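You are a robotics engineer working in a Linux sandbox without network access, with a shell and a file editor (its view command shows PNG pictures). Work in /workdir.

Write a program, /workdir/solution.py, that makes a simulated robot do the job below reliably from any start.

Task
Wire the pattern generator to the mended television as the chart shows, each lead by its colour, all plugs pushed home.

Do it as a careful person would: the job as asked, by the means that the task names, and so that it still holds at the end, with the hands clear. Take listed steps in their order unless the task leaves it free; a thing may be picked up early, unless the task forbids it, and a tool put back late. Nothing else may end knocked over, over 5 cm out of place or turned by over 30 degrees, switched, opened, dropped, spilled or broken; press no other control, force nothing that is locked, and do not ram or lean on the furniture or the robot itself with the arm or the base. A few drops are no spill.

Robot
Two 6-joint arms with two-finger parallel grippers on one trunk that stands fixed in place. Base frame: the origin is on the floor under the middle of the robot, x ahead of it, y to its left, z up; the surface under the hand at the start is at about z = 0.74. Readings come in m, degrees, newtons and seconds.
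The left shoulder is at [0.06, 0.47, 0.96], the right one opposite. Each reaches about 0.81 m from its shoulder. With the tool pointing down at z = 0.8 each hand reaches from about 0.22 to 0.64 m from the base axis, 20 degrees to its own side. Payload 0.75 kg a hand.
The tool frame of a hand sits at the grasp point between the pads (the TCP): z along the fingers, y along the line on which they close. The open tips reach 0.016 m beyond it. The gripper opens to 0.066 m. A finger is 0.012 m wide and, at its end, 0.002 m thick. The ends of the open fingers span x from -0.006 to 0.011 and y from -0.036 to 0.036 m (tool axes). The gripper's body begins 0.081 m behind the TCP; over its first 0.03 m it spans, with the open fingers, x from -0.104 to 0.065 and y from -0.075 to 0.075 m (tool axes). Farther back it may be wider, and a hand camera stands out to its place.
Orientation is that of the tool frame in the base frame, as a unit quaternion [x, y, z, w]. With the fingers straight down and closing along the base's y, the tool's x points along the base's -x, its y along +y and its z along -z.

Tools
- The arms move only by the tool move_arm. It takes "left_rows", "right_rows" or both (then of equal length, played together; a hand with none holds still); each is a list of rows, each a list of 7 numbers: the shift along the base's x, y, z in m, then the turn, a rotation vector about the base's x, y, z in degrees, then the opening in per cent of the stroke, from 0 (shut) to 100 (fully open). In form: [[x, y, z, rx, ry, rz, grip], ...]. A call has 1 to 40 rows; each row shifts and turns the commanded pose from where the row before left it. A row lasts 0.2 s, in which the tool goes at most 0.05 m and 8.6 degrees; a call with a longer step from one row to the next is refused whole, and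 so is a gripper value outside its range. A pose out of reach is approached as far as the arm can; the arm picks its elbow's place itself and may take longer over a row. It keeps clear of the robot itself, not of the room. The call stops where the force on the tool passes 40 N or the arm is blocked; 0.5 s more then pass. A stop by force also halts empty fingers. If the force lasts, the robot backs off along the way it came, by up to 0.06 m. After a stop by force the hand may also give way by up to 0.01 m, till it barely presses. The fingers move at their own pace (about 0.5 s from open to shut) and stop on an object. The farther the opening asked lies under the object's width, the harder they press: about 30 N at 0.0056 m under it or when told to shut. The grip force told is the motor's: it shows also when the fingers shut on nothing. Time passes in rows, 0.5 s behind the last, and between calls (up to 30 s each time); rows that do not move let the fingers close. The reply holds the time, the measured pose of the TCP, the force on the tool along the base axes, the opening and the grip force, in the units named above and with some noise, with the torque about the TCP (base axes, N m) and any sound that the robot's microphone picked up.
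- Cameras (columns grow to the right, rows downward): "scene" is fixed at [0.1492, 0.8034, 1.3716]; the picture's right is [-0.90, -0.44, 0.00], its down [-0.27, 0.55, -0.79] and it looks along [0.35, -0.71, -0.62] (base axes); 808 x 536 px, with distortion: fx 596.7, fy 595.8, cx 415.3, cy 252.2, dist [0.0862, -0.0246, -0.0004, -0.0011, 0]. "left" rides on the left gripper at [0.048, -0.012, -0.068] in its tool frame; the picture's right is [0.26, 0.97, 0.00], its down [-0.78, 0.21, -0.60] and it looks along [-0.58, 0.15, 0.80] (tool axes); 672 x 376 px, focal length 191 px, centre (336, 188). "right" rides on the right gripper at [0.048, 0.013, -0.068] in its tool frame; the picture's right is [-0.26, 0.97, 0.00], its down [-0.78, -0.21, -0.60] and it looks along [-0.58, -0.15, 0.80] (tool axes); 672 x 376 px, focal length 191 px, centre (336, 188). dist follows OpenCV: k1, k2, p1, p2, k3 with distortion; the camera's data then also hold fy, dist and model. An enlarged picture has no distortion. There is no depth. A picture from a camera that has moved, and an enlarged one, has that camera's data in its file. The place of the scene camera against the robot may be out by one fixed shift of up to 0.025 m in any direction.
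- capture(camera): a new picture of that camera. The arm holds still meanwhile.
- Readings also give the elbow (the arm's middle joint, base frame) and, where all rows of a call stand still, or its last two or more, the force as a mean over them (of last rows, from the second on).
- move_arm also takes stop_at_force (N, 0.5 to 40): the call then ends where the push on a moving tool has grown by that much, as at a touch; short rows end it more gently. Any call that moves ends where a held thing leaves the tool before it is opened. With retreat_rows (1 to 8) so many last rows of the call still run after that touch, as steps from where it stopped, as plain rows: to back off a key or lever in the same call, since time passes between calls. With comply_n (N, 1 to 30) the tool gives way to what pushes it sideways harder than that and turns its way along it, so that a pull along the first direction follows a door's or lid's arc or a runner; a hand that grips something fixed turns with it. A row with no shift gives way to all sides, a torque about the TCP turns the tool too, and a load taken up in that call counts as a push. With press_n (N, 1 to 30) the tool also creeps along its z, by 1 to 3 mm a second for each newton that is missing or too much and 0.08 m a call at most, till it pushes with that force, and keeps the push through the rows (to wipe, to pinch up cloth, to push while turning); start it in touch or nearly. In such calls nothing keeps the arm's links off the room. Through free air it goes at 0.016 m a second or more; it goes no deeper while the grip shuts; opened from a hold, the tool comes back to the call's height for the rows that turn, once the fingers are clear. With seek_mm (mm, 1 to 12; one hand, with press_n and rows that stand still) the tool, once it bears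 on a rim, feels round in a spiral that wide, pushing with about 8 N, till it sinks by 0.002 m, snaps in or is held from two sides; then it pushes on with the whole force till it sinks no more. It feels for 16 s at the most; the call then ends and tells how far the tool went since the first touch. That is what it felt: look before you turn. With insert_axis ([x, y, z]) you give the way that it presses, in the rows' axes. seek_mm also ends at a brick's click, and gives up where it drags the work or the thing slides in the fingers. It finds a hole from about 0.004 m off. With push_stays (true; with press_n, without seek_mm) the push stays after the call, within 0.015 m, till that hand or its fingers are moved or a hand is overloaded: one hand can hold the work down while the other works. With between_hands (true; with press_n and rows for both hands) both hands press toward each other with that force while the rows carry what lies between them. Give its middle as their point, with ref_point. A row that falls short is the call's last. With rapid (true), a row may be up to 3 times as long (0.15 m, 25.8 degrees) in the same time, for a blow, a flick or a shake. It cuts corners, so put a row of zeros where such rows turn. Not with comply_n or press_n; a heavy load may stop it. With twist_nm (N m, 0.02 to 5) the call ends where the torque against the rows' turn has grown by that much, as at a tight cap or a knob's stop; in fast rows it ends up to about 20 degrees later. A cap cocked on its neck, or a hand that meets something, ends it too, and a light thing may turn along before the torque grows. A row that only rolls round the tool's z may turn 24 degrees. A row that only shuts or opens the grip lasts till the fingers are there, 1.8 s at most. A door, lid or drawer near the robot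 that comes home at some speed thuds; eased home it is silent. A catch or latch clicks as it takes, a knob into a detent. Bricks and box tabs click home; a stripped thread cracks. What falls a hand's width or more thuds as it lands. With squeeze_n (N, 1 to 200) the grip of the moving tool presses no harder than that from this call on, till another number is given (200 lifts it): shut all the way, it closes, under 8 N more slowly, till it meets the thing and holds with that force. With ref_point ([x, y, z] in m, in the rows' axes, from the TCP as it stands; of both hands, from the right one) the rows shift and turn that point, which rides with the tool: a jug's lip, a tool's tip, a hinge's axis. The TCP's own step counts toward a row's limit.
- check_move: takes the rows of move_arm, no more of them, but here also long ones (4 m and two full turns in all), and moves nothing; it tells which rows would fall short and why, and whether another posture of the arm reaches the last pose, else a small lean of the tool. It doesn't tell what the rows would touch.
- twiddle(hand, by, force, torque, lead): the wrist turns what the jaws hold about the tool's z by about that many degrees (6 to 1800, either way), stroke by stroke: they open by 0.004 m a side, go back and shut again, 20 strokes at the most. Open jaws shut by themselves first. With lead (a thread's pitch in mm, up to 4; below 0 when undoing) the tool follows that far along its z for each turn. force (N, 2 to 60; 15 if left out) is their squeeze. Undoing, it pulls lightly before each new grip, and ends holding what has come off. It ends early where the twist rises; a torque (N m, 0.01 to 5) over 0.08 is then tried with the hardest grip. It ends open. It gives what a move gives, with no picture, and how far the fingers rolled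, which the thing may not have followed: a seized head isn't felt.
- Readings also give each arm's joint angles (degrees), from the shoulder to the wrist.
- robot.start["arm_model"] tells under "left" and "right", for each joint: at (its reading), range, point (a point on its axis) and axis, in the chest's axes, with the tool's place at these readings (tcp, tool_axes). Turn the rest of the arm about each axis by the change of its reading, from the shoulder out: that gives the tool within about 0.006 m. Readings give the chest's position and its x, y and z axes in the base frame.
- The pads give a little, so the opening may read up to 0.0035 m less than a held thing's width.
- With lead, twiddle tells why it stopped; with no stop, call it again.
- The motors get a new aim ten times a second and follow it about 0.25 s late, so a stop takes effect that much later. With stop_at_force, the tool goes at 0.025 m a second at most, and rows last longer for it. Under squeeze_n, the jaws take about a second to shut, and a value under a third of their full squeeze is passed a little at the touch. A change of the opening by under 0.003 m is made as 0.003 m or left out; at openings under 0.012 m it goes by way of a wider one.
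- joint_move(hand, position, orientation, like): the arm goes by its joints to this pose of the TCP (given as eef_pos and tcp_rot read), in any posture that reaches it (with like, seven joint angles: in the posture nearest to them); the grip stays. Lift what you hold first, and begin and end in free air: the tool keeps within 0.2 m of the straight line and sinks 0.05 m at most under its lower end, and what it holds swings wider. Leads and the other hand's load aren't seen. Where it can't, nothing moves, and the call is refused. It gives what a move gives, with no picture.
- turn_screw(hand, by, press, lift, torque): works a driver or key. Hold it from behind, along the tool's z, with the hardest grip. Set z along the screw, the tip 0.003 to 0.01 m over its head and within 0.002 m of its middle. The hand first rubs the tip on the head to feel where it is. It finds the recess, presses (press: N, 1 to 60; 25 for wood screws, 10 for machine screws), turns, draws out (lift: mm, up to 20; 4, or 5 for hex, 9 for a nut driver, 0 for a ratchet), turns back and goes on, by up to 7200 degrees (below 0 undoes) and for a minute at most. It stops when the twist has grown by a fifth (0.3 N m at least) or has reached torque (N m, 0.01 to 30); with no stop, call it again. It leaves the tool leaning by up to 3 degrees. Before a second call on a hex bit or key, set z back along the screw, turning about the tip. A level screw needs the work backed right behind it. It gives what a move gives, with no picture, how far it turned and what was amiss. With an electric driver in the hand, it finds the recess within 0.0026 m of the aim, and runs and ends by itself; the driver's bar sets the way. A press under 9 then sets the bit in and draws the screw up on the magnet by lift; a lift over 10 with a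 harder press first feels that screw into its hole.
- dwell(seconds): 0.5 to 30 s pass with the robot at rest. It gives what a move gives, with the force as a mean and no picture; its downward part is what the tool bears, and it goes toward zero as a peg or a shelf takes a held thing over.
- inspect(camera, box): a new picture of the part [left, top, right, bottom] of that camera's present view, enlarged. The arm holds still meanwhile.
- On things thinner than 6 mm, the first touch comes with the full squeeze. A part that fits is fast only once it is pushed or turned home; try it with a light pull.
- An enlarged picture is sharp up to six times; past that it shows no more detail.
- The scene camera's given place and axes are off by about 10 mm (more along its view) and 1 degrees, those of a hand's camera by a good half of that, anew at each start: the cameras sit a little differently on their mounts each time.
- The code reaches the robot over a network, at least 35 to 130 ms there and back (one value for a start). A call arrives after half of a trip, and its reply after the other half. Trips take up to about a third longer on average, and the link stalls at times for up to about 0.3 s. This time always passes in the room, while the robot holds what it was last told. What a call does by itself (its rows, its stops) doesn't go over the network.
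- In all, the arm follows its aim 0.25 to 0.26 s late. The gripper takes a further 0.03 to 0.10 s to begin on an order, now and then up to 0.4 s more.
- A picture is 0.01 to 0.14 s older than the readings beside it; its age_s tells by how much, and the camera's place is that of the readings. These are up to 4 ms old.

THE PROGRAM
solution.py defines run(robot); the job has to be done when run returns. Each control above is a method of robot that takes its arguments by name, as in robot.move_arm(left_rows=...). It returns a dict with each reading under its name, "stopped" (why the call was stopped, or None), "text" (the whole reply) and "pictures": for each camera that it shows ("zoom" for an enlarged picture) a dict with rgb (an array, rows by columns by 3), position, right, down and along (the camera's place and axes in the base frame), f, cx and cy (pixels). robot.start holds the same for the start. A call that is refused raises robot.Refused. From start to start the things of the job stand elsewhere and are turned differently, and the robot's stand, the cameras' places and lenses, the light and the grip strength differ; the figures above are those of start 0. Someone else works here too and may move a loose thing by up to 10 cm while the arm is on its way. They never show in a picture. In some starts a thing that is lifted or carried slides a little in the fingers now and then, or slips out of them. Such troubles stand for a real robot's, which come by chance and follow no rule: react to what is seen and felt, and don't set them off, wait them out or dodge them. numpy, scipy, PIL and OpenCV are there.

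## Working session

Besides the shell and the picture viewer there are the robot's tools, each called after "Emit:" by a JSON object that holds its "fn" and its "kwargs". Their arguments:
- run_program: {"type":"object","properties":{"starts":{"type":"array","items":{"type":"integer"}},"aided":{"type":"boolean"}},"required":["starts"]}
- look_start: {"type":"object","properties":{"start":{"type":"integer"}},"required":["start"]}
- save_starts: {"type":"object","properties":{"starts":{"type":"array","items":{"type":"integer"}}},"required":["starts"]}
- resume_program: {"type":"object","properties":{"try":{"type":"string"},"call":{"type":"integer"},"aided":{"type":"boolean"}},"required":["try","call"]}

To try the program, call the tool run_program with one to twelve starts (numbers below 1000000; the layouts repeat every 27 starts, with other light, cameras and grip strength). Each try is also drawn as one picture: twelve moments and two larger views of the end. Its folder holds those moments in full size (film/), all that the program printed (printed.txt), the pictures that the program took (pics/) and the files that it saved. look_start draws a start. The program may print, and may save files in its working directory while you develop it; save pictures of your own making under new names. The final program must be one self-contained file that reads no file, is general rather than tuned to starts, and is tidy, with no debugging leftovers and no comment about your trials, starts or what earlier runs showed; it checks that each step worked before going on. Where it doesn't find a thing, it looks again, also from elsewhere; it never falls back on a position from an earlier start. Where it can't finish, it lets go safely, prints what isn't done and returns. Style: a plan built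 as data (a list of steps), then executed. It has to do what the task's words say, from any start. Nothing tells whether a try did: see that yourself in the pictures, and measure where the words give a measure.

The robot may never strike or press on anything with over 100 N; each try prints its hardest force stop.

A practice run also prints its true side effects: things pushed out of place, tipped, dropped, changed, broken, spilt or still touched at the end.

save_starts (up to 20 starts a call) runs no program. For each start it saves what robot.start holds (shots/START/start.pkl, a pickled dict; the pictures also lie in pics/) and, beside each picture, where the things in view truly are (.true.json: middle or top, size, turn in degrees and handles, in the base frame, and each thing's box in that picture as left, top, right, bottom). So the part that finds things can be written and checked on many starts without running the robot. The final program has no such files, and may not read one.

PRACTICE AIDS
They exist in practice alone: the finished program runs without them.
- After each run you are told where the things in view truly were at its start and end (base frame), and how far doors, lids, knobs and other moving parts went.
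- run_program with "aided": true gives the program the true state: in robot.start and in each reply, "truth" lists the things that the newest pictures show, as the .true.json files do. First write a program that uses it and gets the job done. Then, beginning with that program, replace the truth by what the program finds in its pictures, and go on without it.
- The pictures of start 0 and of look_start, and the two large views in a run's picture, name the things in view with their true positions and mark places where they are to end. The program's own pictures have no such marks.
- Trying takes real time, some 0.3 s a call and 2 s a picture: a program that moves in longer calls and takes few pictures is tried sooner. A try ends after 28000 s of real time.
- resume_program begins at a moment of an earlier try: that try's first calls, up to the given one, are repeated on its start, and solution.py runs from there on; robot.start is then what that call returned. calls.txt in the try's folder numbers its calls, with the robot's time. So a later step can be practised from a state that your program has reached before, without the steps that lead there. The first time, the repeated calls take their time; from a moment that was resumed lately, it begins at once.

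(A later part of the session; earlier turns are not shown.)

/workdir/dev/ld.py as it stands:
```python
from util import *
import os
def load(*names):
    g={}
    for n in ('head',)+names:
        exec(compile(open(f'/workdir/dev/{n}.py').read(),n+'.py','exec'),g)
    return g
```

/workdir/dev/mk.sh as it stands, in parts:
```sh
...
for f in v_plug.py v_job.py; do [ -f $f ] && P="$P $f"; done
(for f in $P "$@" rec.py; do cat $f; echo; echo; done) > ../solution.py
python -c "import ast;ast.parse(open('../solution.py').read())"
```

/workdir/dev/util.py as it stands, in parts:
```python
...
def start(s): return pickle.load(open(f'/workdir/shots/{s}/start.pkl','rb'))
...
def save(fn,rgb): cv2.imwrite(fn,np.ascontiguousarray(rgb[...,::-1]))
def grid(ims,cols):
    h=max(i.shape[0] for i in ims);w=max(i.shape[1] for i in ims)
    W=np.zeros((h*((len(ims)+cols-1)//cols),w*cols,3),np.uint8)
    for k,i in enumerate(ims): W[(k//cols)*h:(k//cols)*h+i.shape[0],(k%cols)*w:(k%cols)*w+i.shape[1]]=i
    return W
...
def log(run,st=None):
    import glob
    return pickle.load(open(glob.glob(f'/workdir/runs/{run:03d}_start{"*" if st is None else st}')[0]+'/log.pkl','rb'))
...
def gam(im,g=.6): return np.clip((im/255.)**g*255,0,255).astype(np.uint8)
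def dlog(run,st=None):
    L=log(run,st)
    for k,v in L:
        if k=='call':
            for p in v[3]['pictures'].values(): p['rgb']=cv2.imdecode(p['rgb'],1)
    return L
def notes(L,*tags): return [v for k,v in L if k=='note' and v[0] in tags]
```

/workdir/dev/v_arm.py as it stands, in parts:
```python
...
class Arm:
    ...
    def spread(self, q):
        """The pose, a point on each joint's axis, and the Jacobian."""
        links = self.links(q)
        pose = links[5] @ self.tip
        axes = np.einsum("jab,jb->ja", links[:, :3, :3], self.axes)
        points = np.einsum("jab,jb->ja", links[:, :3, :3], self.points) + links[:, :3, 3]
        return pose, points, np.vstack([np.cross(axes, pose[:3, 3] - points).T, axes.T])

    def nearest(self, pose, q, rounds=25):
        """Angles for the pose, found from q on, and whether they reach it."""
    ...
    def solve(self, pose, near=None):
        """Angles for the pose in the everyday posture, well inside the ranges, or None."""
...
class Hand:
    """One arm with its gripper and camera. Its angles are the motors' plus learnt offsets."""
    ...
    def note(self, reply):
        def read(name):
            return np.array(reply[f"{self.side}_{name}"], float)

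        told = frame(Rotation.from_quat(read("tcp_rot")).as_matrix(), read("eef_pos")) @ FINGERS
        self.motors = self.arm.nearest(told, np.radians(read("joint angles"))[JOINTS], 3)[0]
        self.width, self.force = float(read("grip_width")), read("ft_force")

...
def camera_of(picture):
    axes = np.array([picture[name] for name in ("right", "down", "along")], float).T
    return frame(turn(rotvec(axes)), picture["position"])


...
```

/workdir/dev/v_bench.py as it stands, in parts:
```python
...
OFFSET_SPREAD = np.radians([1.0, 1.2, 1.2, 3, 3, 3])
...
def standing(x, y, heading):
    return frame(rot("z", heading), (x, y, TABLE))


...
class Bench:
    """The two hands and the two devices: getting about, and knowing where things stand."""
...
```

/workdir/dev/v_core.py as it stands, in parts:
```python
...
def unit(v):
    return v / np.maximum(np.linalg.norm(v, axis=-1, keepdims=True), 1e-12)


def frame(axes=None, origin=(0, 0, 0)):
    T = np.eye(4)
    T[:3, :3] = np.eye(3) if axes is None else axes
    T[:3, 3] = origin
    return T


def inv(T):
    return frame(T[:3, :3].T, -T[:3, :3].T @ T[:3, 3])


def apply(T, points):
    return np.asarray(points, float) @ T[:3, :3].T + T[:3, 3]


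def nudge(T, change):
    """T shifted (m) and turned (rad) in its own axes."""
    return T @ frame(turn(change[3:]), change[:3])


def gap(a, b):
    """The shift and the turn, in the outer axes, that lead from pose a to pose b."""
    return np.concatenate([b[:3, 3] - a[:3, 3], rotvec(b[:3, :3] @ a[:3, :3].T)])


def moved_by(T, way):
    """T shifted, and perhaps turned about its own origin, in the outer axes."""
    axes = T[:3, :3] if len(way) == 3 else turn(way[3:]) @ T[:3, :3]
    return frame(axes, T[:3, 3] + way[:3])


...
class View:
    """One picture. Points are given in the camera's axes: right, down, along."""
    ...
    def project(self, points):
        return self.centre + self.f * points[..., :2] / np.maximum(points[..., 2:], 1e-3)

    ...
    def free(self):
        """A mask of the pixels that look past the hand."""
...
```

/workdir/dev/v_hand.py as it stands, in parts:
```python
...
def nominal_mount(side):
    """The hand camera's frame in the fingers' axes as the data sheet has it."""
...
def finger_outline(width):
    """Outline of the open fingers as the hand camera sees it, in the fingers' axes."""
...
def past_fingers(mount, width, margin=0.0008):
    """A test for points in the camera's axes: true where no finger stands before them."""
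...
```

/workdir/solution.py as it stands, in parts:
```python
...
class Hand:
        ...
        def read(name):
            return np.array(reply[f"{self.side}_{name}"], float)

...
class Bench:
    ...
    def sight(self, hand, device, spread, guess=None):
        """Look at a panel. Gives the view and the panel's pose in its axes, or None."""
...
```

```bash
cd /workdir/dev; cat > replay.py <<'E'
from util import *
import glob
class End(BaseException): pass
class Fake:
    class Refused(Exception): pass
    def __init__(s,L,stop=10**9):
        s.start=[v for k,v in L if k=='start'][0]; s.calls=[v for k,v in L if k=='call']; s.i=0; s.stop=stop
    def __getattr__(s,name):
        def f(**k):
            if s.i>=min(len(s.calls),s.stop): raise End
            n,nm,kk,r=s.calls[s.i]
            if nm!=name: print('DIVERGED at',n,nm,name); raise End
            s.i+=1; return r
        return f
def replay(run,st,stop=10**9,src=None,hook=None):
    d=glob.glob(f'/workdir/runs/{run:03d}_start{st}')[0]
    g={};exec(compile(open(src or d+'/solution.py').read(),'sol','exec'),g)
    keep={}
    for c in('Bench','Job'):
        if c in g:
            def wrap(cls,old):
                def init(s,*a,**k): keep['b']=s; old(s,*a,**k)
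                cls.__init__=init
            wrap(g[c],g[c].__init__)
    if hook: hook(g)
    try: g['_run'](Fake(dlog(run,st),stop))
    except End: pass
    return g,keep['b']
def truth(st):
    T={}
    for f in glob.glob(f'/workdir/shots/{st%27}/pics/*.true.json'):
        J=json.load(open(f))
        for t in (J if isinstance(J,list) else J['things']):
            if not any(np.allclose(t['centre'],u['centre'],atol=.003) for u in T.get(t['name'],[])): T.setdefault(t['name'],[]).append(t)
    return T
E
python - <<'E'
from replay import *
print(open(glob.glob('/workdir/shots/0/pics/*.true.json')[0]).read()[:700])
out={}
for st in(0,1,3,12,13,18):
    g,b=replay(9,st)
    out[st]=([(h.side,m,k[0].name,k[1],marks,pts,seen) for h,m,k,marks,pts,seen in b.sightings],{s:(h.mount,h.offsets) for s,h in b.hands.items()},{n:d.pose for n,d in b.devices.items()})
pickle.dump(out,open('/tmp/sight.pkl','wb'))
E
```

```text
{"time_s": 0.0, "things": [{"name": "yellow lead", "centre": [0.325, 0.134, 0.743], "corners": [[0.27, 0.388, 0.746], [0.37, -0.121, 0.746], [0.37, -0.121, 0.746], [0.27, 0.388, 0.746]], "top_z": 0.746, "box": [471, 211, 517, 440]}, {"name": "yellow plug", "centre": [0.267, 0.413, 0.746], "size": [0.012, 0.012, 0.056], "yaw": 5.0, "tilt": 90, "foot_top_z": [0.74, 0.753], "box": [460, 439, 476, 481]}, {"name": "yellow plug", "centre": [0.372, -0.147, 0.746], "size": [0.012, 0.012, 0.056], "yaw": 5.0, "tilt": 90, "foot_top_z": [0.74, 0.753], "box": [514, 196, 523, 212]}, {"name": "white lead", "centre": [0.32, -0.074, 0.743], "corners": [[0.282, 0.185, 0.746], [0.365, -0.333, 0.746], [0.365, -
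generator [0.5194 0.1494] 20.3
television [ 0.5016 -0.1089] -0.7
0.0016 16
generator [0.5609 0.076 ] 3.0
television [ 0.5345 -0.1996] 1.8
0.0013 16
generator [0.4759 0.1191] 11.8
television [ 0.5116 -0.1617] -3.7
0.0011 16
generator [0.5477 0.0941] 4.5
television [ 0.5039 -0.2024] -10.8
0.0027 16
generator [0.5397 0.1047] -6.5
television [ 0.5314 -0.1919] -0.3
0.0015 16
generator [0.5594 0.1248] 24.3
television [ 0.5191 -0.1649] -0.7
0.0015 16
```

```bash
cd /workdir/dev; cat > fit_kin2.py <<'E'
from ld import *
from replay import truth
globals().update(load('v_core','v_panel','v_hand','v_arm','v_bench'))
out=pickle.load(open('/tmp/sight.pkl','rb'))
import sys
for model in sys.argv[1:]:
  print('==',model)
  for st,(S,H,D) in out.items():
    class R: start=start(st)
    b=Bench(R);T=truth(st);tr={}
    for n,k,d in(('generator','pattern generator',.076),('television','mended television',.136)):
        if k in T: t=T[k][0];tr[n]=standing(*t['centre'][:2],t['yaw']+90)@frame(origin=(-d,0,0))
    for side in('left','right'):
        arm=b.hands[side].arm;SS=[s for s in S if s[0]==side]
        def un(x): return {n:nudge(D[n],np.r_[x[6+3*i:8+3*i],0,0,0,x[8+3*i]]) for i,n in enumerate(D)}
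        def miss(x):
            P=un(x);o=[]
            for _,m,n,_,marks,pts,seen in SS:
                q=m+x[:6]
                if 'g' in model:
                    pose,pp,J=arm.spread(m)
                    # gravity lever arms
                    def lever(p,j): return np.cross(J[3:,j],p-pp[j])[2]
                    hand=apply(pose,(0,0,-.12))
                    q=q+np.array([0,x[18]*(lever(hand,1)+lever(pp[3],1)+.5*lever(pp[2],1)),x[19]*(lever(hand,2)+.7*lever(pp[3],2)),x[20]*lever(hand,3),x[21]*lever(hand,4),0])
                C=arm.pose(q)@nudge(H[side][0],x[12:18]*('m' in model))
                if 'b' in model: C=moved_by(C,x[22:28])
                o.append((unit(apply(inv(C)@P[n],marks))-unit(pts)).ravel())
            return o
        pr=np.r_[OFFSET_SPREAD,[1]*6,[.003]*3,[.01]*3,[.05,.05,.2,.2],[.005]*3,[.01]*3]
        def res(x):
            P=un(x)
            return np.r_[np.concatenate(miss(x))/.002,x/pr,np.concatenate([gap(P[n],tr[n])[[0,1,5]]/[.0005,.0005,.005]*('t' in model) for n in tr])]
        r=least_squares(res,np.r_[H[side][1],np.zeros(22)],x_scale=.01);x=r.x;P=un(x)
        print(st,side[0],'rms',(1e3*np.sqrt(np.mean(np.concatenate(miss(x))**2))).round(1),'d',np.degrees(x[:6]).round(1),'err',[(gap(tr[n],P[n])[:2]*1e3).round(0) for n in tr],*(['m',(x[12:15]*1e3).round(1),np.degrees(x[15:18]).round(1)] if 'm' in model else []),*(['g',x[18:22].round(3)] if 'g' in model else []),*(['b',(x[22:25]*1e3).round(1),np.degrees(x[25:28]).round(1)] if 'b' in model else []))
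E
python fit_kin2.py - m g mg mgt
```

```text
== -
0 l rms 0.8 d [-0.   0.4 -0.7  0.  -1.6  3. ] err [array([9., 0.]), array([8., 1.])]
0 r rms 1.2 d [ 0.   0.2 -0.3 -2.1 -3.5 -0.6] err [array([20., -9.]), array([17., -8.])]
1 l rms 0.8 d [ 0.   0.4 -0.4 -2.6  0.1 -0.7] err [array([5., 9.]), array([ 9., 10.])]
1 r rms 1.2 d [ 0.   0.2 -0.2 -1.4 -0.2 -2.7] err [array([ 5., -6.]), array([ 3., -4.])]
3 l rms 0.6 d [-0.  -0.  -0.3  3.5  1.  -0.2] err [array([-10., -10.]), array([-15., -12.])]
3 r rms 1.0 d [ 0.   0.2 -0.5 -0.8  1.7  1.9] err [array([-1., -1.]), array([-2., -3.])]
12 l rms 2.7 d [ 0.   0.9 -1.  -4.1  1.2 -0.7] err [array([ 8., 11.])]
12 r rms 2.4 d [-0.  -0.1 -0.3  3.7 -1.6 -4.4] err [array([-4., 13.])]
13 l rms 1.5 d [ 0.   0.2 -0.  -1.6 -2.4 -1.1] err [array([10.,  4.]), array([13.,  4.])]
13 r rms 1.4 d [ 0.   0.4 -0.6 -3.  -2.5 -3.5] err [array([ 18., -11.]), array([14., -9.])]
18 l rms 0.7 d [-0.  -0.2 -0.1  1.7 -0.1  3.6] err [array([-2., -6.])]
18 r rms 1.9 d [-0.  -0.1 -0.1  0.8 -1.8  0.3] err [array([4., 1.])]
== m
0 l rms 0.3 d [-0.   0.3 -0.7  0.1 -1.6  2.9] err [array([10.,  0.]), array([ 9., -0.])] m [ 0.5 -0.2  1.1] [ 0.1 -0.1 -0.2]
0 r rms 0.8 d [ 0.   0.1 -0.2 -1.9 -3.6 -0.8] err [array([20., -8.]), array([17., -8.])] m [-1.1  0.   0.5] [0.2 0.1 0.1]
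1 l rms 0.6 d [ 0.   0.4 -0.4 -2.6  0.1 -0.9] err [array([6., 8.]), array([9., 9.])] m [ 0.8  0.1 -0.5] [0.1 0.1 0.1]
1 r rms 0.7 d [ 0.   0.2 -0.2 -1.3 -0.3 -2.8] err [array([ 6., -5.]), array([ 4., -4.])] m [-1.2 -0.1 -0. ] [0.2 0.2 0.1]
3 l rms 0.4 d [-0.   0.1 -0.4  3.5  0.9 -0.2] err [array([ -9., -11.]), array([-15., -12.])] m [ 0.2  0.5 -0.2] [ 0.2 -0.1 -0.1]
3 r rms 0.8 d [ 0.   0.1 -0.4 -0.7  1.6  1.8] err [array([-0., -1.]), array([-2., -3.])] m [-0.1 -0.2  0.5] [0.2 0.  0.1]
12 l rms 1.6 d [ 0.   0.6 -0.6 -4.1  1.3 -1. ] err [array([7., 8.])] m [5.  1.  1.2] [-0.3  0.1 -0.1]
12 r rms 1.9 d [-0.  -0.1 -0.4  3.5 -1.9 -4.2] err [array([-1., 15.])] m [-2.1 -1.1  0.5] [-0.2  0.8  0.5]
13 l rms 1.1 d [ 0.   0.3  0.1 -1.6 -2.4 -1. ] err [array([8., 5.]), array([11.,  5.])] m [-0.9  3.1 -1. ] [0.5 0.1 0.2]
13 r rms 0.6 d [ 0.   0.3 -0.6 -3.  -2.6 -3.4] err [array([ 19., -11.]), array([15., -9.])] m [-1.8  0.1  0.1] [0.1 0.4 0.2]
18 l rms 0.6 d [-0.   0.  -0.3  1.8 -0.2  3.4] err [array([-1., -7.])] m [ 0.4  0.2 -1. ] [ 0.1 -0.1 -0.2]
18 r rms 1.0 d [ 0.  -0.1 -0.1  0.9 -1.8  0.3] err [array([5., 2.])] m [-1.5 -1.7 -0.8] [-0.   0.2  0.2]
== g
0 l rms 0.4 d [-0.   0.5 -0.5 -0.1 -1.5  3.1] err [array([10.,  1.]), array([9., 0.])] g [ 0.002  0.012 -0.019  0.02 ]
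0 r rms 1.1 d [ 0.   0.7 -0.6 -2.  -3.5 -0.6] err [array([21., -8.]), array([17., -8.])] g [ 0.005 -0.001  0.028  0.02 ]
1 l rms 0.5 d [ 0.   0.1  0.2 -2.8  0.2 -0.5] err [array([ 6., 11.]), array([10., 11.])] g [-0.004  0.02  -0.026  0.028]
1 r rms 1.0 d [ 0.   0.5 -0.2 -1.5 -0.1 -2.7] err [array([ 5., -6.]), array([ 3., -4.])] g [ 0.004  0.005 -0.024  0.003]
3 l rms 0.5 d [-0.  -0.1 -0.   3.3  1.  -0.2] err [array([ -9., -10.]), array([-15., -12.])] g [-0.001  0.011 -0.033  0.031]
3 r rms 0.8 d [ 0.   0.8 -0.9 -0.5  1.8  1.8] err [array([-1., -0.]), array([-2., -2.])] g [ 0.006 -0.007  0.09   0.012]
12 l rms 2.6 d [ 0.   0.9 -1.3 -4.3  1.2 -0.7] err [array([ 8., 12.])] g [ 0.001 -0.024 -0.097  0.028]
12 r rms 1.5 d [-0.   1.2 -1.5  3.8 -1.5 -4.8] err [array([-3., 16.])] g [ 0.015 -0.021 -0.037 -0.025]
13 l rms 0.6 d [ 0.  -0.5  0.2 -1.8 -2.6 -0.9] err [array([10.,  5.]), array([12.,  5.])] g [-0.008 -0.007  0.003  0.101]
13 r rms 1.0 d [ 0.   0.7 -0.9 -3.  -2.4 -3.6] err [array([ 18., -11.]), array([14., -9.])] g [ 0.004 -0.008 -0.051 -0.043]
18 l rms 0.6 d [-0.  -0.  -0.   1.7 -0.   3.6] err [array([-2., -6.])] g [ 0.002  0.004 -0.016 -0.003]
18 r rms 1.3 d [-0.   1.  -1.5  0.8 -1.7 -0.1] err [array([6., 3.])] g [ 0.013 -0.03  -0.03  -0.01 ]
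== mg
0 l rms 0.2 d [-0.   0.2 -0.5 -0.1 -1.6  2.9] err [array([10.,  1.]), array([ 9., -0.])] m [ 0.2 -0.3  1.1] [ 0.  -0.  -0.1] g [-0.001  0.01  -0.026  0.006]
0 r rms 0.6 d [ 0.   0.3 -0.3 -2.1 -3.4 -1. ] err [array([20., -8.]), array([17., -8.])] m [-0.2 -0.6  0.4] [ 0.2 -0.1 -0.1] g [ 0.003 -0.003 -0.136 -0.047]
1 l rms 0.4 d [ 0.   0.   0.1 -2.6  0.1 -0.8] err [array([6., 9.]), array([10., 10.])] m [ 0.9 -0.3  0.1] [ 0.1 -0.  -0. ] g [-0.004  0.018 -0.021 -0.015]
1 r rms 0.6 d [ 0.   0.3 -0.3 -1.2 -0.2 -2.9] err [array([ 5., -5.]), array([ 3., -3.])] m [-1.2  0.1 -0. ] [0.3 0.1 0. ] g [ 0.003 -0.003 -0.004 -0.031]
3 l rms 0.3 d [-0.   0.1 -0.4  3.6  1.  -0.2] err [array([ -9., -11.]), array([-14., -13.])] m [ 0.1  0.2 -0.6] [ 0.2 -0.1 -0.1] g [-0.001  0.005  0.017  0.018]
3 r rms 0.6 d [ 0.   0.6 -0.9 -0.6  1.7  1.6] err [array([-1., -1.]), array([-2., -2.])] m [ 0.9 -0.2  0.4] [ 0.2 -0.2 -0.1] g [ 0.006 -0.014 -0.019 -0.027]
12 l rms 1.5 d [ 0.   1.3 -0.7 -4.4  1.6 -0.8] err [array([7., 8.])] m [ 4.2  2.  -0.6] [-0.5  0.4  0.2] g [ 0.005  0.008 -0.008  0.098]
12 r rms 1.2 d [-0.   1.6 -1.7  3.4 -1.5 -4.7] err [array([-3., 15.])] m [ 1.3 -1.3 -1.7] [-0.4 -0.1 -0.3] g [ 0.019 -0.022 -0.15   0.009]
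13 l rms 0.3 d [ 0.  -0.1 -0.3 -1.7 -2.5 -0.9] err [array([10.,  5.]), array([11.,  6.])] m [-0.5  1.4 -0.9] [0.3 0.1 0.1] g [-0.004 -0.027  0.023  0.123]
13 r rms 0.5 d [ 0.   0.3 -0.5 -3.  -2.6 -3.4] err [array([ 19., -11.]), array([ 15., -10.])] m [-1.5 -0.2  0.2] [0.2 0.4 0.2] g [ 0.     0.    -0.057 -0.004]
18 l rms 0.4 d [-0.   0.4 -0.5  1.7 -0.1  3.4] err [array([-1., -7.])] m [ 0.3  0.2 -1.1] [ 0.1  0.  -0.2] g [ 0.004 -0.002 -0.018 -0.015]
18 r rms 0.5 d [ 0.   0.   0.   0.9 -1.8  0.2] err [array([5., 2.])] m [-0.6 -1.1 -0.8] [0.1 0.  0.1] g [ 0.002  0.004 -0.05  -0.057]
== mgt
0 l rms 1.2 d [ 0.9 -0.3  0.5 -0.4 -1.4  3.5] err [array([ 4., -0.]), array([ 0., -2.])] m [-3.   0.1  0.9] [-0.   0.2  0.1] g [-0.004  0.029 -0.06   0.056]
0 r rms 1.3 d [ 1.7 -1.6  1.2 -2.7 -3.6 -0.7] err [array([0., 2.]), array([4., 1.])] m [ 0.4 -0.4  1.7] [ 0.6 -0.1 -0.1] g [-0.012  0.004 -0.434 -0.125]
1 l rms 0.5 d [ 1.  -0.   0.1 -2.6 -0.  -0.8] err [array([ 0., -0.]), array([-0.,  1.])] m [ 1.6 -0.6  1. ] [ 0.1 -0.2 -0.2] g [-0.005  0.016 -0.011 -0.005]
1 r rms 0.6 d [ 0.5  0.3 -0.2 -1.3 -0.2 -2.8] err [array([ 0., -0.]), array([0., 1.])] m [-1.   0.3 -0.1] [0.3 0.1 0. ] g [ 0.003 -0.    -0.027 -0.027]
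3 l rms 0.4 d [-1.4  0.  -0.2  3.4  1.  -0.2] err [array([-1.,  0.]), array([ 1., -1.])] m [-0.5  0.1 -0.9] [ 0.2 -0.   0. ] g [-0.001  0.006 -0.03   0.031]
3 r rms 0.7 d [ 0.   0.8 -1.2 -0.4  1.7  1.7] err [array([-0.,  0.]), array([-1., -1.])] m [ 0.5 -0.2  0.7] [ 0.2 -0.1 -0. ] g [ 0.008 -0.019  0.075 -0.01 ]
12 l rms 1.5 d [ 1.   1.3 -0.5 -4.5  1.7 -0.7] err [array([ 0., -0.])] m [ 4.   2.1 -0.5] [-0.6  0.4  0.2] g [ 0.005  0.012 -0.022  0.095]
12 r rms 1.7 d [-1.   1.7 -1.5  3.1 -1.3 -4.7] err [array([3., 4.])] m [ 4.2 -0.9 -3.3] [-0.3 -0.7 -0.9] g [ 0.019 -0.025 -0.31  -0.007]
13 l rms 0.6 d [ 0.9 -0.1 -0.3 -1.9 -2.5 -0.6] err [array([ 2., -1.]), array([-1.,  0.])] m [-1.5  2.9 -1.4] [0.3 0.1 0.2] g [-0.003 -0.034 -0.042  0.138]
13 r rms 1.2 d [ 1.7  0.2  0.3 -3.1 -2.4 -3.1] err [array([0., 0.]), array([3., 1.])] m [ 1.5  1.1 -0.6] [ 0.1  0.2 -0. ] g [-0.001  0.031 -0.095 -0.072]
18 l rms 0.6 d [-0.5 -0.   0.1  1.6  0.   3.5] err [array([ 1., -1.])] m [-0.3  0.6 -0.4] [ 0.1  0.  -0.1] g [ 0.002  0.009 -0.039  0.016]
18 r rms 0.8 d [ 0.1 -0.6  0.6  0.8 -1.8  0.3] err [array([1., 1.])] m [-0.3 -0.7 -1.3] [ 0.2 -0.1 -0.1] g [-0.003  0.008 -0.089 -0.097]
```

```bash
cd /workdir/dev; python fit_kin2.py bt | cut -c1-200; python - <<'E'
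from ld import *
globals().update(load('v_core','v_panel','v_hand','v_arm','v_bench'))
ims=[]
for st in(12,13):
    L=dlog(9,st)
    P=[list(v[3]['pictures'].values())[0] for k,v in L if k=='call' and v[3]['pictures']]
    for i,m in enumerate(notes(L,'mount')):
        print(st,m[1],m[2][1],m[2][0][:3,3],np.degrees(gap(nominal_mount(m[1]),m[2][0])[3:]))
        v=View(P[2*i+1]);im=gam(v.rgb.copy())
        for u in v.project(apply(inv(m[2][0]),finger_outline(.066)[0])): cv2.circle(im,tuple(int(round(a)) for a in u),1,(0,255,0),-1)
        ims.append(im)
    print([(v[1][:3],v[2],round(v[3],2),np.round(v[4],2)[:1].tolist()) for v in notes(L,'match')])
    print([round(v[2]*1e3,1) for v in notes(L,'adjust')])
save('/tmp/a.png',grid(ims,2))
for st in(0,1,3,12,13,18):
    L=log(9,st);print(st,' '.join(('|' if v[1]==10 else '')+f'{v[2]*1e3:.1f}' for v in notes(L,'settle')),np.degrees(notes(L,'settle')[-1][4]).round(2))
E
```

```text
== bt
0 l rms 0.4 d [ 0.1  0.2 -0.8 -0.1 -1.6  2.8] err [array([ 0., -0.]), array([-0.,  0.])] b [-8.6 -0.2 -2.4] [-0.   0.1  0.3]
0 r rms 1.0 d [ 0.9  0.1 -0.2 -2.3 -3.4 -0.9] err [array([-0., -0.]), array([0., 0.])] b [-10.9   2.   -1.8] [ 0.3  0.2 -0.3]
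1 l rms 0.6 d [ 0.6  0.5 -0.4 -2.4  0.  -0.4] err [array([-0., -1.]), array([0., 1.])] b [-1.8 -4.2  1.5] [ 0.1 -0.3 -0.2]
1 r rms 0.8 d [ 0.6 -0.1 -0.1 -1.5 -0.2 -2.9] err [array([-0., -1.]), array([0., 1.])] b [-0.1  0.8 -2. ] [-0.1  0.  -0.4]
3 l rms 0.4 d [-1.  -0.1 -0.3  3.5  1.  -0.3] err [array([0., 1.]), array([-0., -1.])] b [ 2.9  3.3 -0.5] [ 0.1 -0.2  0.2]
3 r rms 0.6 d [ 0.4  0.  -0.4 -0.9  1.8  1.7] err [array([-0.,  1.]), array([-0., -1.])] b [ 4.4 -0.9 -1.9] [ 0.2  0.1 -0.2]
12 l rms 2.4 d [ 1.3  1.  -0.7 -4.8  1.3 -1.5] err [array([-0.,  0.])] b [ 3.3 -2.   2.3] [-1.1  1.1  1.4]
12 r rms 1.4 d [-1.1 -0.5 -0.3  3.5 -1.5 -4.9] err [array([0., 0.])] b [-7.7 -4.5 -4. ] [ 0.3  0.6 -0.3]
13 l rms 0.4 d [ 0.4  0.6  0.1 -1.3 -2.5 -0.8] err [array([ 0., -0.]), array([-0.,  0.])] b [-8.3 -1.7  4.2] [ 0.1 -0.6 -0.2]
13 r rms 0.7 d [ 0.9  0.1 -0.6 -2.9 -2.5 -3.4] err [array([-0., -0.]), array([0., 0.])] b [-10.5   3.5  -2.4] [-0.5 -0.2 -0. ]
18 l rms 0.4 d [-0.4 -0.4  0.1  1.6 -0.1  3.4] err [array([-0., -0.])] b [ 0.2  1.9 -1.1] [-0.2  0.2  0.3]
18 r rms 0.9 d [ 0.1 -0.4 -0.1  0.4 -1.7 -0.1] err [array([0., 0.])] b [-3.2 -2.3 -2.6] [ 0.2  0.6 -0.8]
12 left 1.0 [ 0.0429 -0.0143 -0.0694] [ 0.044  -0.1772 -0.2762]
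12 right 0.9960159362549801 [ 0.0403  0.0126 -0.0616] [ 0.1716 -0.3143  0.2625]
[('gen', 'far', 0.83, [1.0]), ('gen', 'near', 0.9, [1.0]), ('tel', 'far', 0.75, [1.0]), ('tel', 'near', 0.83, [1.0]), ('gen', 'near', 0.87, [0.99]), ('tel', 'near', 0.79, [1.0]), ('gen', 'near', 0.88, [1.0]), ('gen', 'near', 0.89, [1.0]), ('tel', 'near', 0.86, [0.99]), ('tel', 'near', 0.82, [1.0]), ('gen', 'near', 0.87, [1.0]), ('tel', 'near', 0.8, [1.0]), ('gen', 'near', 0.86, [1.0]), ('tel', 'near', 0.82, [0.98]), ('tel', 'near', 0.85, [0.99]), ('gen', 'near', 0.87, [0.98]), ('tel', 'near', 0.85, [1.0]), ('gen', 'near', 0.87, [0.98])]
[np.float64(0.2), np.float64(0.4), np.float64(0.4), np.float64(0.5), np.float64(0.5), np.float64(0.7), np.float64(0.6), np.float64(2.4), np.float64(2.6), np.float64(2.5), np.float64(2.5), np.float64(2.4), np.float64(2.4), np.float64(2.6), np.float64(2.7), np.float64(2.7)]
13 left 0.9961089494163424 [ 0.0366 -0.0114 -0.0652] [-0.9368 -0.5519 -0.2125]
13 right 0.9849624060150376 [ 0.0421  0.0072 -0.0724] [-0.1624  0.2836  0.6615]
[('gen', 'far', 0.85, [0.98]), ('gen', 'near', 0.9, [1.0]), ('tel', 'far', 0.83, [0.99]), ('tel', 'near', 0.87, [1.0]), ('gen', 'near', 0.87, [0.99]), ('tel', 'near', 0.65, [1.0]), ('gen', 'near', 0.88, [1.0]), ('gen', 'near', 0.88, [0.99]), ('tel', 'near', 0.86, [1.0]), ('gen', 'near', 0.9, [1.0]), ('gen', 'near', 0.9, [0.98]), ('tel', 'near', 0.86, [1.0]), ('gen', 'near', 0.86, [0.97]), ('tel', 'near', 0.86, [1.0]), ('gen', 'near', 0.86, [0.98]), ('tel', 'near', 0.89, [1.0]), ('gen', 'near', 0.87, [0.99]), ('tel', 'near', 0.87, [0.99])]
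[np.float64(0.2), np.float64(0.2), np.float64(0.2), np.float64(0.2), np.float64(0.5), np.float64(0.9), np.float64(1.1), np.float64(1.3), np.float64(1.4), np.float64(1.6), np.float64(1.4), np.float64(1.4), np.float64(1.4), np.float64(1.5), np.float64(1.5), np.float64(1.5)]
0 |3.6 6.2 1.6 0.9 0.8 1.3 2.1 1.9 0.7 2.0 1.4 |7.2 0.9 2.8 1.3 1.6 1.1 0.8 0.8 1.1 0.7 0.6 |4.0 3.0 0.5 0.8 2.2 0.8 0.5 |3.9 0.8 2.3 0.9 1.3 0.5 0.8 0.5 0.6 0.7 0.6 [0.19 0.37 0.3  0.13 0.14 0.04]
1 |3.0 3.9 1.0 0.9 0.9 0.6 1.5 0.5 |3.2 0.8 1.1 2.1 2.7 1.2 0.8 0.8 0.7 0.7 1.5 |3.7 1.8 0.2 |4.4 0.7 2.2 1.5 3.1 0.7 0.4 [0.09 0.48 0.2  0.13 0.09 0.04]
3 |3.0 4.2 1.0 1.4 1.5 1.5 0.9 1.3 1.7 2.9 1.9 |4.2 1.9 1.9 0.6 1.9 1.2 0.7 1.3 0.9 1.0 1.5 |2.7 0.8 1.6 0.3 |3.1 1.8 1.9 0.5 2.1 1.5 0.7 1.7 1.2 0.5 0.8 [0.12 0.25 0.4  0.09 0.07 0.04]
12 |4.5 2.3 0.9 1.1 1.8 6.5 2.0 2.5 1.1 0.5 |3.1 1.3 2.0 2.0 1.7 0.6 1.4 1.2 0.6 0.9 0.6 |4.3 1.7 1.0 1.1 0.9 0.7 0.6 0.5 0.5 1.6 0.5 |2.9 0.3 [0.1  0.53 0.14 0.07 0.18 0.15]
13 |4.4 5.7 1.0 1.4 3.1 1.5 1.7 0.9 1.1 1.4 1.7 |8.0 2.1 4.4 1.4 1.3 2.5 2.0 1.1 0.9 1.2 2.7 |3.4 2.6 0.4 |4.4 1.9 2.6 1.2 1.1 2.6 1.5 2.0 1.6 0.8 0.9 [0.12 0.46 0.29 0.05 0.14 0.18]
18 |5.0 5.6 1.1 1.6 2.5 2.8 1.3 2.8 2.4 2.7 2.2 |6.3 2.7 3.8 3.8 3.3 1.7 0.7 0.6 0.8 1.6 2.4 |2.6 1.6 0.3 |5.0 1.4 1.4 1.2 1.5 0.2 [0.08 0.45 0.42 0.09 0.17 0.1 ]
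```

View /tmp/a.png

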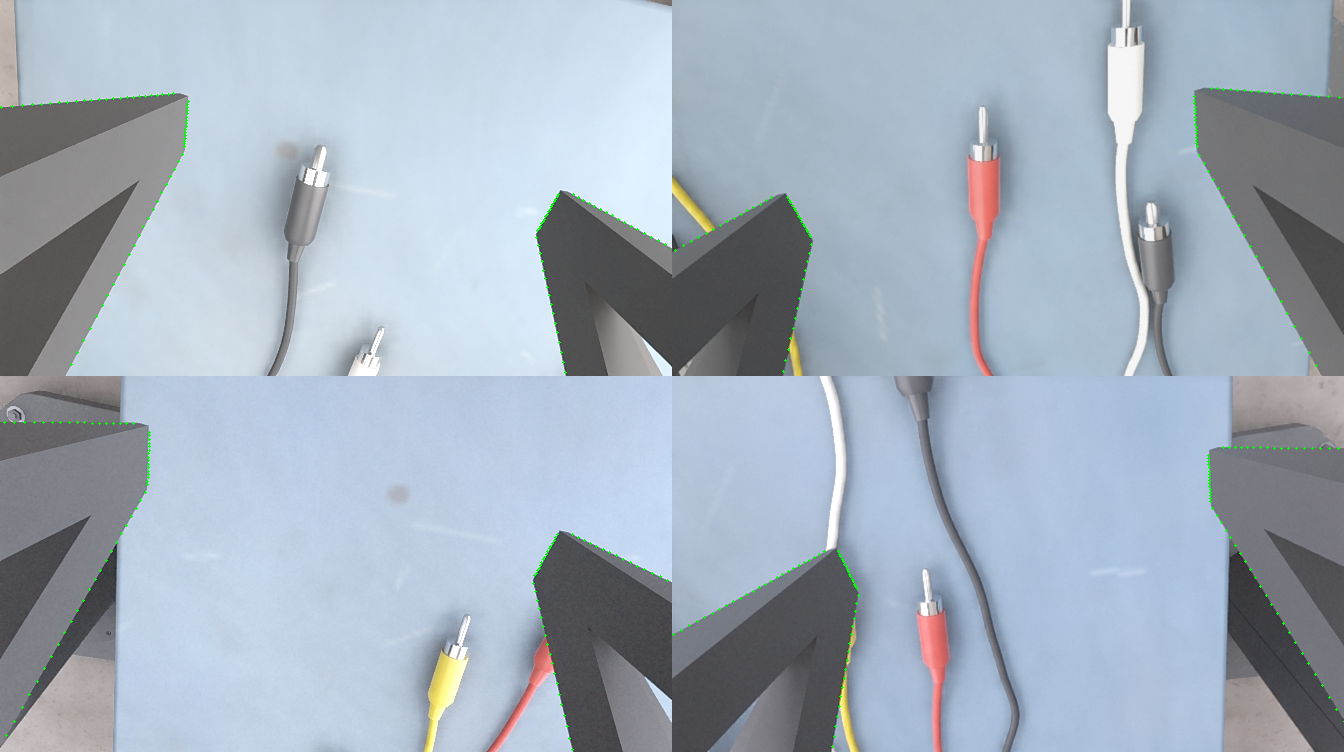

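```bash
cd /workdir/dev; cat > an9.py <<'E'
from ld import *
globals().update(load('v_core','v_panel','v_hand','v_arm'))
np.set_printoptions(precision=2,suppress=True,linewidth=200,formatter={'float':lambda x:f'{x:5.2f}'})
for st in(18,3):
    L=log(9,st)
    class R: start=start(st)
    h=Hand(R,'left');prev=None
    for k,v in L:
        if k!='call': continue
        if v[1]=='move_arm' and 'left_rows' in v[2]:
            rows=v[2]['left_rows'];q0=h.motors;J=h.arm.spread(q0)[2];h.note(v[3])
            if len(rows)==1:
                d=np.array(rows[0]);dc=np.degrees(np.linalg.solve(J,np.r_[d[:3],np.radians(d[3:6])]))
                print('cmd',dc,' got',np.degrees(h.motors-q0),v[3]['t'])
            elif prev==1: print()
            prev=len(rows)
        elif v[1]=='capture' and prev==1:
            p=v[3]['pictures']['left'];print('pic',np.degrees(h.arm.nearest(camera_of(p)@inv(h.told_mount),h.motors)[0]-h.motors))
E
python an9.py
```

```text
cmd [-0.98 -2.31  2.85  1.40 -2.75 -0.52]  got [-0.96 -0.31  1.79  1.18 -2.22 -0.31] 69.1
cmd [-0.05 -0.98  0.49  0.22 -0.27 -0.18]  got [-0.10 -1.36  1.01  0.40 -0.59  0.03] 69.8
cmd [-0.00  1.54 -1.02 -0.24  0.54 -0.24]  got [-0.13  0.04 -0.10 -0.01  0.13 -0.82] 70.6
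cmd [ 0.32  0.36 -0.45 -0.21  0.20  0.66]  got [ 0.01  0.45 -1.10 -0.05  0.71  0.33] 71.3
cmd [ 0.16 -0.02  0.84 -0.11 -0.48  0.25]  got [ 0.23 -0.04  0.05 -0.08 -0.34  0.44] 72.1
cmd [-0.19 -0.01  0.52 -0.02 -0.08 -0.27]  got [-0.01  0.03  0.73 -0.12 -0.25  0.04] 73.0
cmd [-0.08  0.01 -0.68  0.33  0.34 -0.23]  got [ 0.03 -0.05  0.37  0.02 -0.21 -0.07] 73.8
cmd [-0.09  0.01 -0.81  0.08  0.48 -0.16]  got [-0.05  0.04 -1.07  0.04  0.96 -0.32] 74.5
cmd [-0.04 -0.01  0.69  0.04 -0.66  0.35]  got [-0.05  0.01 -0.11  0.21 -0.15  0.22] 75.3
cmd [ 0.00 -0.02  0.80 -0.34 -0.39 -0.15]  got [-0.09  0.02  0.90  0.03 -0.71 -0.04] 76.0
pic [-0.07  0.08 -0.16 -0.05  0.13 -0.10]

cmd [ 0.31  1.55  0.79 -0.11 -0.68  0.00]  got [ 0.02 -0.18  1.11 -0.05 -0.75 -0.44] 78.8
cmd [ 0.12  1.01 -0.57 -0.08  0.16  0.53]  got [ 0.17  1.02 -0.06 -0.28 -0.11  0.61] 79.6
cmd [-0.00 -0.82 -0.27  0.30  0.31 -0.14]  got [-0.00 -0.00 -0.02  0.12  0.12 -0.07] 80.4
cmd [-0.00 -0.42 -0.25 -0.00  0.07 -0.02]  got [ 0.08 -0.02 -0.08  0.03  0.11  0.03] 81.1
cmd [-0.25 -0.40 -0.19  0.06 -0.09 -0.12]  got [-0.05 -0.19 -0.16  0.13 -0.14  0.04] 81.9
cmd [-0.07 -0.21 -0.03 -0.17  0.20 -0.15]  got [-0.06 -0.16 -0.09  0.10  0.10 -0.15] 82.7
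cmd [-0.09 -0.03  0.00 -0.08 -0.00 -0.10]  got [-0.05 -0.11  0.02 -0.16 -0.06 -0.17] 83.4
cmd [-0.00  0.00 -0.00  0.15  0.07  0.19]  got [-0.07 -0.07  0.03  0.11 -0.10 -0.01] 84.2
cmd [-0.18 -0.00  0.00  0.29  0.09 -0.29]  got [ 0.01 -0.17  0.02  0.00  0.03 -0.02] 84.9
cmd [ 0.37  1.01 -0.01 -0.35  0.18  0.39]  got [ 0.01  0.01 -0.10  0.03  0.45 -0.01] 85.7
pic [-0.05  0.12 -0.18 -0.03  0.14 -0.17]

cmd [-0.53 -2.51  3.23  1.40 -2.68  0.17]  got [-0.53 -0.51  1.81  1.38 -1.87  0.16] 72.7
cmd [-0.02 -1.00  0.85 -0.00 -0.56 -0.24]  got [-0.14 -0.97  0.92  0.17 -0.56 -0.23] 73.5
cmd [ 0.33 -0.06  0.00 -0.43 -0.00  0.21]  got [ 0.02 -0.23  0.13 -0.24 -0.12  0.36] 74.3
cmd [ 0.11  1.41 -0.89  0.15 -0.00 -0.29]  got [ 0.08 -0.07 -0.00 -0.09 -0.06 -0.34] 75.1
cmd [ 0.03  0.37 -0.28  0.23  0.57  0.16]  got [-0.01  0.13 -0.30  0.26  0.21  0.01] 75.9
cmd [ 0.02  0.18  0.01 -0.13 -0.01  0.07]  got [ 0.07  0.03  0.09 -0.08 -0.07  0.10] 76.8
cmd [ 0.00  0.11  0.01 -0.15  0.02 -0.00]  got [ 0.09  0.37 -0.19 -0.13  0.23 -0.00] 77.6
cmd [-0.30 -1.52  0.36  0.17 -0.48 -0.00]  got [-0.04  0.15 -0.29  0.09  0.01  0.11] 78.4
cmd [-0.08 -0.87  0.67  0.00 -0.19 -0.19]  got [-0.00 -0.61  0.24  0.01 -0.14 -0.04] 79.2
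cmd [-0.08  0.60  0.22  0.00 -0.07 -0.09]  got [-0.18 -0.09  0.39 -0.05 -0.25 -0.27] 80.0
pic [ 0.08 -0.00 -0.00  0.14 -0.06  0.09]

cmd [ 0.00  0.75  0.42 -0.12 -0.49 -0.03]  got [-0.03  0.06  0.46 -0.09 -0.35 -0.34] 82.9
cmd [ 0.16  0.27  0.00 -0.09 -0.21  0.42]  got [ 0.04 -0.07  0.12 -0.11 -0.13  0.11] 83.7
cmd [-0.00  0.38 -0.40  0.12 -0.02  0.22]  got [-0.02  0.17  0.00 -0.00 -0.25  0.22] 84.5
cmd [ 0.05  0.22 -0.17  0.04  0.52  0.01]  got [-0.02  0.25  0.06  0.15  0.27  0.02] 85.2
cmd [ 0.06 -0.00 -0.26 -0.20 -0.00  0.00]  got [ 0.05 -0.01 -0.07 -0.10 -0.01  0.07] 86.0
cmd [ 0.00 -0.00 -0.19 -0.00  0.00 -0.17]  got [-0.00  0.07 -0.40  0.03  0.19 -0.02] 86.8
cmd [ 0.00 -0.00  0.52 -0.04 -0.19 -0.07]  got [-0.05 -0.00 -0.00 -0.17 -0.11 -0.06] 87.6
cmd [ 0.06 -0.00  0.14  0.22  0.06  0.00]  got [-0.00  0.02  0.04  0.11 -0.07 -0.01] 88.4
cmd [ 0.06 -0.00  0.07  0.03  0.15  0.00]  got [ 0.02  0.01  0.22  0.02  0.01  0.05] 89.2
cmd [ 0.25 -0.00  0.00 -0.49 -0.01  0.46]  got [ 0.08 -0.01  0.15 -0.12 -0.12  0.01] 90.1
pic [ 0.12 -0.02  0.07  0.12 -0.06  0.04]
```

```bash
cd /workdir/dev; python - <<'E'
from ld import *
globals().update(load('v_core','v_panel','v_hand','v_arm'))
for st in(18,3):
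    L=log(9,st)
    C=[v for k,v in L if k=='call']
    # idle right while left works
    run=[]
    for v in C:
        if v[1]=='move_arm':
            if 'left_rows' in v[2]: run.append(v[3])
            elif len(run)>15: break
            else: run=[]
    print('idle',len(run))
    for r in run[2:14]: print(r['t'],r['right_eef_pos'],r['right_tcp_rot'],r['right_joint angles'])
    D=[];last=None
    for v in C:
        if v[1]=='move_arm': last=v[3]
        elif v[2]['camera']=='left':
            p=list(v[3]['pictures'].values())[0]
            T=inv(frame(Rotation.from_quat(last['left_tcp_rot']).as_matrix(),last['left_eef_pos']))@camera_of(p)
            D.append(T)
    G=np.array([gap(D[0],d) for d in D]);print(np.mean([d[:3,3] for d in D],0),G.std(0)*[1e3,1e3,1e3,57,57,57])
    S=[v for k,v in L if k=='start'][0]
    T=inv(frame(Rotation.from_quat(S['left_tcp_rot']).as_matrix(),S['left_eef_pos']))@camera_of(S['pictures']['left'])
    print((gap(D[0],T)-G.mean(0))*[1e3,1e3,1e3,57,57,57], np.mean([d[:3,:3] for d in D],0))
E
```

```text
idle 34
44.9 [0.3039, -0.5009, 0.9432] [0.866, -0.49, 0.074, 0.056] [0.8, -19.5, 0.0, 133.8, -11.2, 62.0, -115.2]
47.4 [0.3041, -0.5011, 0.9431] [0.866, -0.491, 0.074, 0.056] [0.8, -19.5, 0.0, 133.8, -11.2, 62.1, -115.2]
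49.4 [0.304, -0.5011, 0.9432] [0.866, -0.491, 0.074, 0.056] [0.8, -19.5, 0.0, 133.8, -11.2, 62.1, -115.2]
52.1 [0.3039, -0.5011, 0.9432] [0.866, -0.491, 0.074, 0.056] [0.8, -19.6, 0.0, 133.8, -11.2, 62.1, -115.2]
54.2 [0.3039, -0.5012, 0.9432] [0.866, -0.491, 0.074, 0.056] [0.8, -19.6, 0.0, 133.8, -11.2, 62.1, -115.2]
58.7 [0.3038, -0.5012, 0.9433] [0.866, -0.491, 0.074, 0.056] [0.7, -19.6, 0.0, 133.8, -11.2, 62.1, -115.2]
60.2 [0.3038, -0.5012, 0.9433] [0.866, -0.491, 0.074, 0.056] [0.7, -19.6, 0.0, 133.8, -11.2, 62.1, -115.2]
63.2 [0.3037, -0.5012, 0.9434] [0.866, -0.491, 0.074, 0.056] [0.7, -19.6, 0.0, 133.8, -11.2, 62.1, -115.2]
64.7 [0.3037, -0.5012, 0.9434] [0.866, -0.491, 0.074, 0.056] [0.7, -19.6, 0.0, 133.8, -11.2, 62.1, -115.2]
68.3 [0.3037, -0.5013, 0.9435] [0.866, -0.491, 0.074, 0.056] [0.7, -19.7, 0.0, 133.8, -11.2, 62.1, -115.2]
69.1 [0.3037, -0.5013, 0.9435] [0.866, -0.491, 0.074, 0.056] [0.7, -19.7, 0.0, 133.8, -11.2, 62.1, -115.2]
69.8 [0.3037, -0.5013, 0.9435] [0.866, -0.491, 0.074, 0.056] [0.7, -19.7, 0.0, 133.8, -11.2, 62.1, -115.2]
[ 0.0477 -0.0123 -0.0673] [0.3089 0.3613 0.288  0.073  0.1085 0.0709]
[-0.5797 -0.2827  0.0102 -0.0745 -0.0848 -0.0899] [[ 0.2552 -0.7767 -0.5758]
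 [ 0.9669  0.2048  0.1522]
 [-0.0003 -0.5956  0.8033]]
idle 34
47.4 [0.3052, -0.4925, 0.9426] [0.861, -0.503, 0.071, 0.036] [1.0, -19.9, 0.0, 134.0, -8.8, 61.3, -114.5]
50.2 [0.305, -0.4925, 0.9427] [0.861, -0.503, 0.071, 0.036] [1.0, -19.9, 0.0, 134.0, -8.8, 61.3, -114.5]
52.8 [0.3049, -0.4925, 0.9427] [0.861, -0.503, 0.071, 0.036] [1.0, -19.9, 0.0, 134.0, -8.8, 61.3, -114.5]
56.8 [0.3047, -0.4925, 0.9427] [0.86, -0.503, 0.071, 0.036] [1.0, -20.0, 0.0, 134.1, -8.8, 61.3, -114.5]
58.9 [0.3044, -0.4925, 0.9426] [0.86, -0.503, 0.071, 0.036] [1.0, -20.0, 0.0, 134.1, -8.8, 61.3, -114.5]
62.1 [0.3044, -0.4925, 0.9426] [0.86, -0.503, 0.071, 0.036] [1.0, -20.0, 0.0, 134.1, -8.8, 61.3, -114.5]
63.6 [0.3043, -0.4925, 0.9427] [0.86, -0.503, 0.071, 0.036] [1.0, -20.0, 0.0, 134.1, -8.8, 61.3, -114.5]
66.5 [0.3043, -0.4925, 0.9427] [0.86, -0.503, 0.071, 0.036] [1.0, -20.0, 0.0, 134.1, -8.8, 61.3, -114.5]
68.2 [0.3043, -0.4925, 0.9428] [0.86, -0.503, 0.071, 0.036] [1.0, -20.0, 0.0, 134.1, -8.8, 61.3, -114.5]
71.9 [0.3042, -0.4925, 0.9428] [0.86, -0.503, 0.071, 0.036] [1.0, -20.1, 0.0, 134.1, -8.8, 61.3, -114.5]
72.7 [0.3042, -0.4925, 0.9428] [0.86, -0.503, 0.071, 0.036] [1.0, -20.1, 0.0, 134.1, -8.8, 61.3, -114.5]
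73.5 [0.3042, -0.4925, 0.9429] [0.86, -0.503, 0.071, 0.036] [1.0, -20.1, 0.0, 134.1, -8.8, 61.3, -114.5]
[ 0.0468 -0.0129 -0.0679] [0.4475 0.4581 0.2678 0.0727 0.0745 0.0652]
[ 1.242   0.4013  0.3031  0.0121  0.0776 -0.0025] [[ 0.2554 -0.7757 -0.5771]
 [ 0.9668  0.2045  0.153 ]
 [-0.0006 -0.5971  0.8022]]
```

```bash
cd /workdir/dev; python - <<'E'
from ld import *
globals().update(load('v_core','v_panel','v_hand','v_arm'))
for st in(18,3):
    L=log(9,st)
    C=[v for k,v in L if k=='call']
    last=None;T0=None
    for v in C[:62]:
        if v[1]=='move_arm': last=v[3];n=len(list(v[2].values())[0])
        elif v[2]['camera']=='left':
            p=list(v[3]['pictures'].values())[0]
            T=inv(frame(Rotation.from_quat(last['left_tcp_rot']).as_matrix(),last['left_eef_pos']))@camera_of(p)
            if T0 is None: T0=T
            print(v[0],n,p['position'],(T[:3,3]*1e3).round(1),np.degrees(gap(T0,T)[3:]).round(2))
E
```

```text
2 15 [0.3179 0.3923 0.9598] [ 47.3 -12.3 -67.4] [0. 0. 0.]
3 15 [0.3178 0.3924 0.9598] [ 47.4 -12.4 -67.4] [-0.04  0.01  0.02]
10 20 [0.3203 0.0938 1.0311] [ 47.7 -12.1 -67.3] [0.15 0.08 0.13]
11 20 [0.3208 0.093  1.0313] [ 48.2 -11.3 -67.1] [0.1  0.35 0.22]
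18 18 [0.3897 0.2398 0.9123] [ 47.5 -12.3 -67.1] [ 0.06 -0.06  0.11]
20 14 [ 0.3957 -0.122   0.9482] [ 47.6 -12.4 -66.8] [ 0.12 -0.02  0.11]
22 13 [0.3995 0.096  1.0439] [ 47.7 -12.5 -67.4] [ 0.17 -0.09  0.1 ]
24 8 [0.3107 0.0646 1.0155] [ 47.4 -12.2 -66.9] [0.19 0.03 0.12]
26 5 [0.4097 0.101  1.0188] [ 47.9 -12.1 -67.1] [0.07 0.01 0.22]
28 9 [ 0.376  -0.1196  0.9898] [ 47.6 -12.3 -67.2] [ 0.14 -0.03  0.02]
30 6 [ 0.3834 -0.0421  1.0449] [ 48.1 -12.9 -68. ] [0.19 0.02 0.05]
32 18 [0.2856 0.2911 1.0248] [ 47.4 -12.9 -67.2] [ 0.21 -0.15  0.05]
34 4 [0.3818 0.2866 1.0049] [ 48.  -12.6 -67. ] [ 0.19 -0.1   0.12]
36 11 [0.2832 0.0276 1.0063] [ 48.  -12.4 -67.7] [ 0.24 -0.12 -0.04]
38 4 [0.3726 0.027  1.0105] [ 48.  -12.5 -67.4] [ 0.1  -0.12  0.03]
50 1 [0.3396 0.1113 0.9885] [ 47.4 -11.9 -67.4] [ 0.07 -0.04  0.  ]
62 1 [0.3416 0.2815 0.9937] [ 47.1 -11.8 -67.4] [ 0.11 -0.02  0.1 ]
2 15 [0.3159 0.3939 0.9585] [ 47.6 -13.2 -67.5] [0. 0. 0.]
3 15 [0.3158 0.394  0.9585] [ 47.7 -13.3 -67.5] [-0.  0.  0.]
10 20 [0.3179 0.0926 1.031 ] [ 46.6 -12.7 -68. ] [-0.12  0.12 -0.12]
11 20 [0.3181 0.0924 1.0313] [ 46.9 -12.5 -68. ] [-0.16  0.25 -0.17]
18 30 [ 0.3804 -0.0974  0.9456] [ 46.6 -12.3 -68.3] [-0.18  0.14 -0.03]
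20 8 [ 0.371  -0.031   0.9987] [ 46.5 -13.  -67.9] [-0.06  0.05 -0.08]
22 16 [0.2719 0.2564 0.9933] [ 46.3 -13.2 -68.1] [-0.25 -0.03 -0.03]
24 9 [0.3222 0.0542 1.0374] [ 46.4 -12.8 -68.3] [ 0.05 -0.07  0.01]
26 8 [0.3128 0.2614 1.0067] [ 46.8 -13.9 -67.8] [-0.16 -0.03  0.01]
28 15 [ 0.3701 -0.0954  0.9884] [ 46.7 -12.2 -67.6] [-0.13  0.04  0.07]
30 6 [0.3724 0.0239 1.0106] [ 46.8 -13.4 -67.8] [-0.11  0.02 -0.07]
32 11 [0.2869 0.2892 1.0255] [ 46.1 -13.2 -67.5] [-0.13  0.01 -0.05]
34 4 [0.3828 0.2889 1.0095] [ 46.7 -12.3 -68.1] [-0.18  0.06  0.05]
36 11 [0.2851 0.0265 1.0085] [ 46.7 -12.5 -67.8] [-0.11  0.03  0.01]
38 4 [0.3738 0.0276 1.015 ] [ 46.4 -12.7 -68.1] [-0.12  0.06 -0.15]
50 1 [0.3386 0.1106 0.992 ] [ 47.4 -13.3 -67.7] [-0.05 -0.02 -0.03]
62 1 [0.3406 0.2812 0.9901] [ 47.4 -13.3 -67.5] [-0.06  0.02  0.03]
```

```bash
cd /workdir/dev; cat > sv.py <<'E'
from ld import *
from replay import truth
def surveys(run,st):
    L=dlog(run,st);out=[];last=None;dev=None
    for k,v in L:
        if k=='call' and v[3]['pictures']: last=list(v[3]['pictures'].values())[0]
        if k=='note' and v[0]=='adjust': dev=v[3]
        if k=='note' and v[0]=='survey': out.append([v[1],last,*v[2:]])
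    return out,dev
E
python - <<'E'
from sv import *
globals().update(load('v_core','v_panel','v_hand','v_arm','v_bench'))
S,dev=surveys(9,18)
ims=[]
for side,p,C,M,w in S:
    v=View(p);v.visible=past_fingers(M,w);im=gam(v.rgb,.8)
    e=cv2.Canny((v.free()>.5).astype(np.uint8)*255,50,100)>0;im[e]=(0,255,0);ims.append(cv2.resize(im,None,fx=.75,fy=.75,interpolation=cv2.INTER_AREA))
save('/tmp/a.png',grid(ims,3))
E
```

```text
(no output)
```

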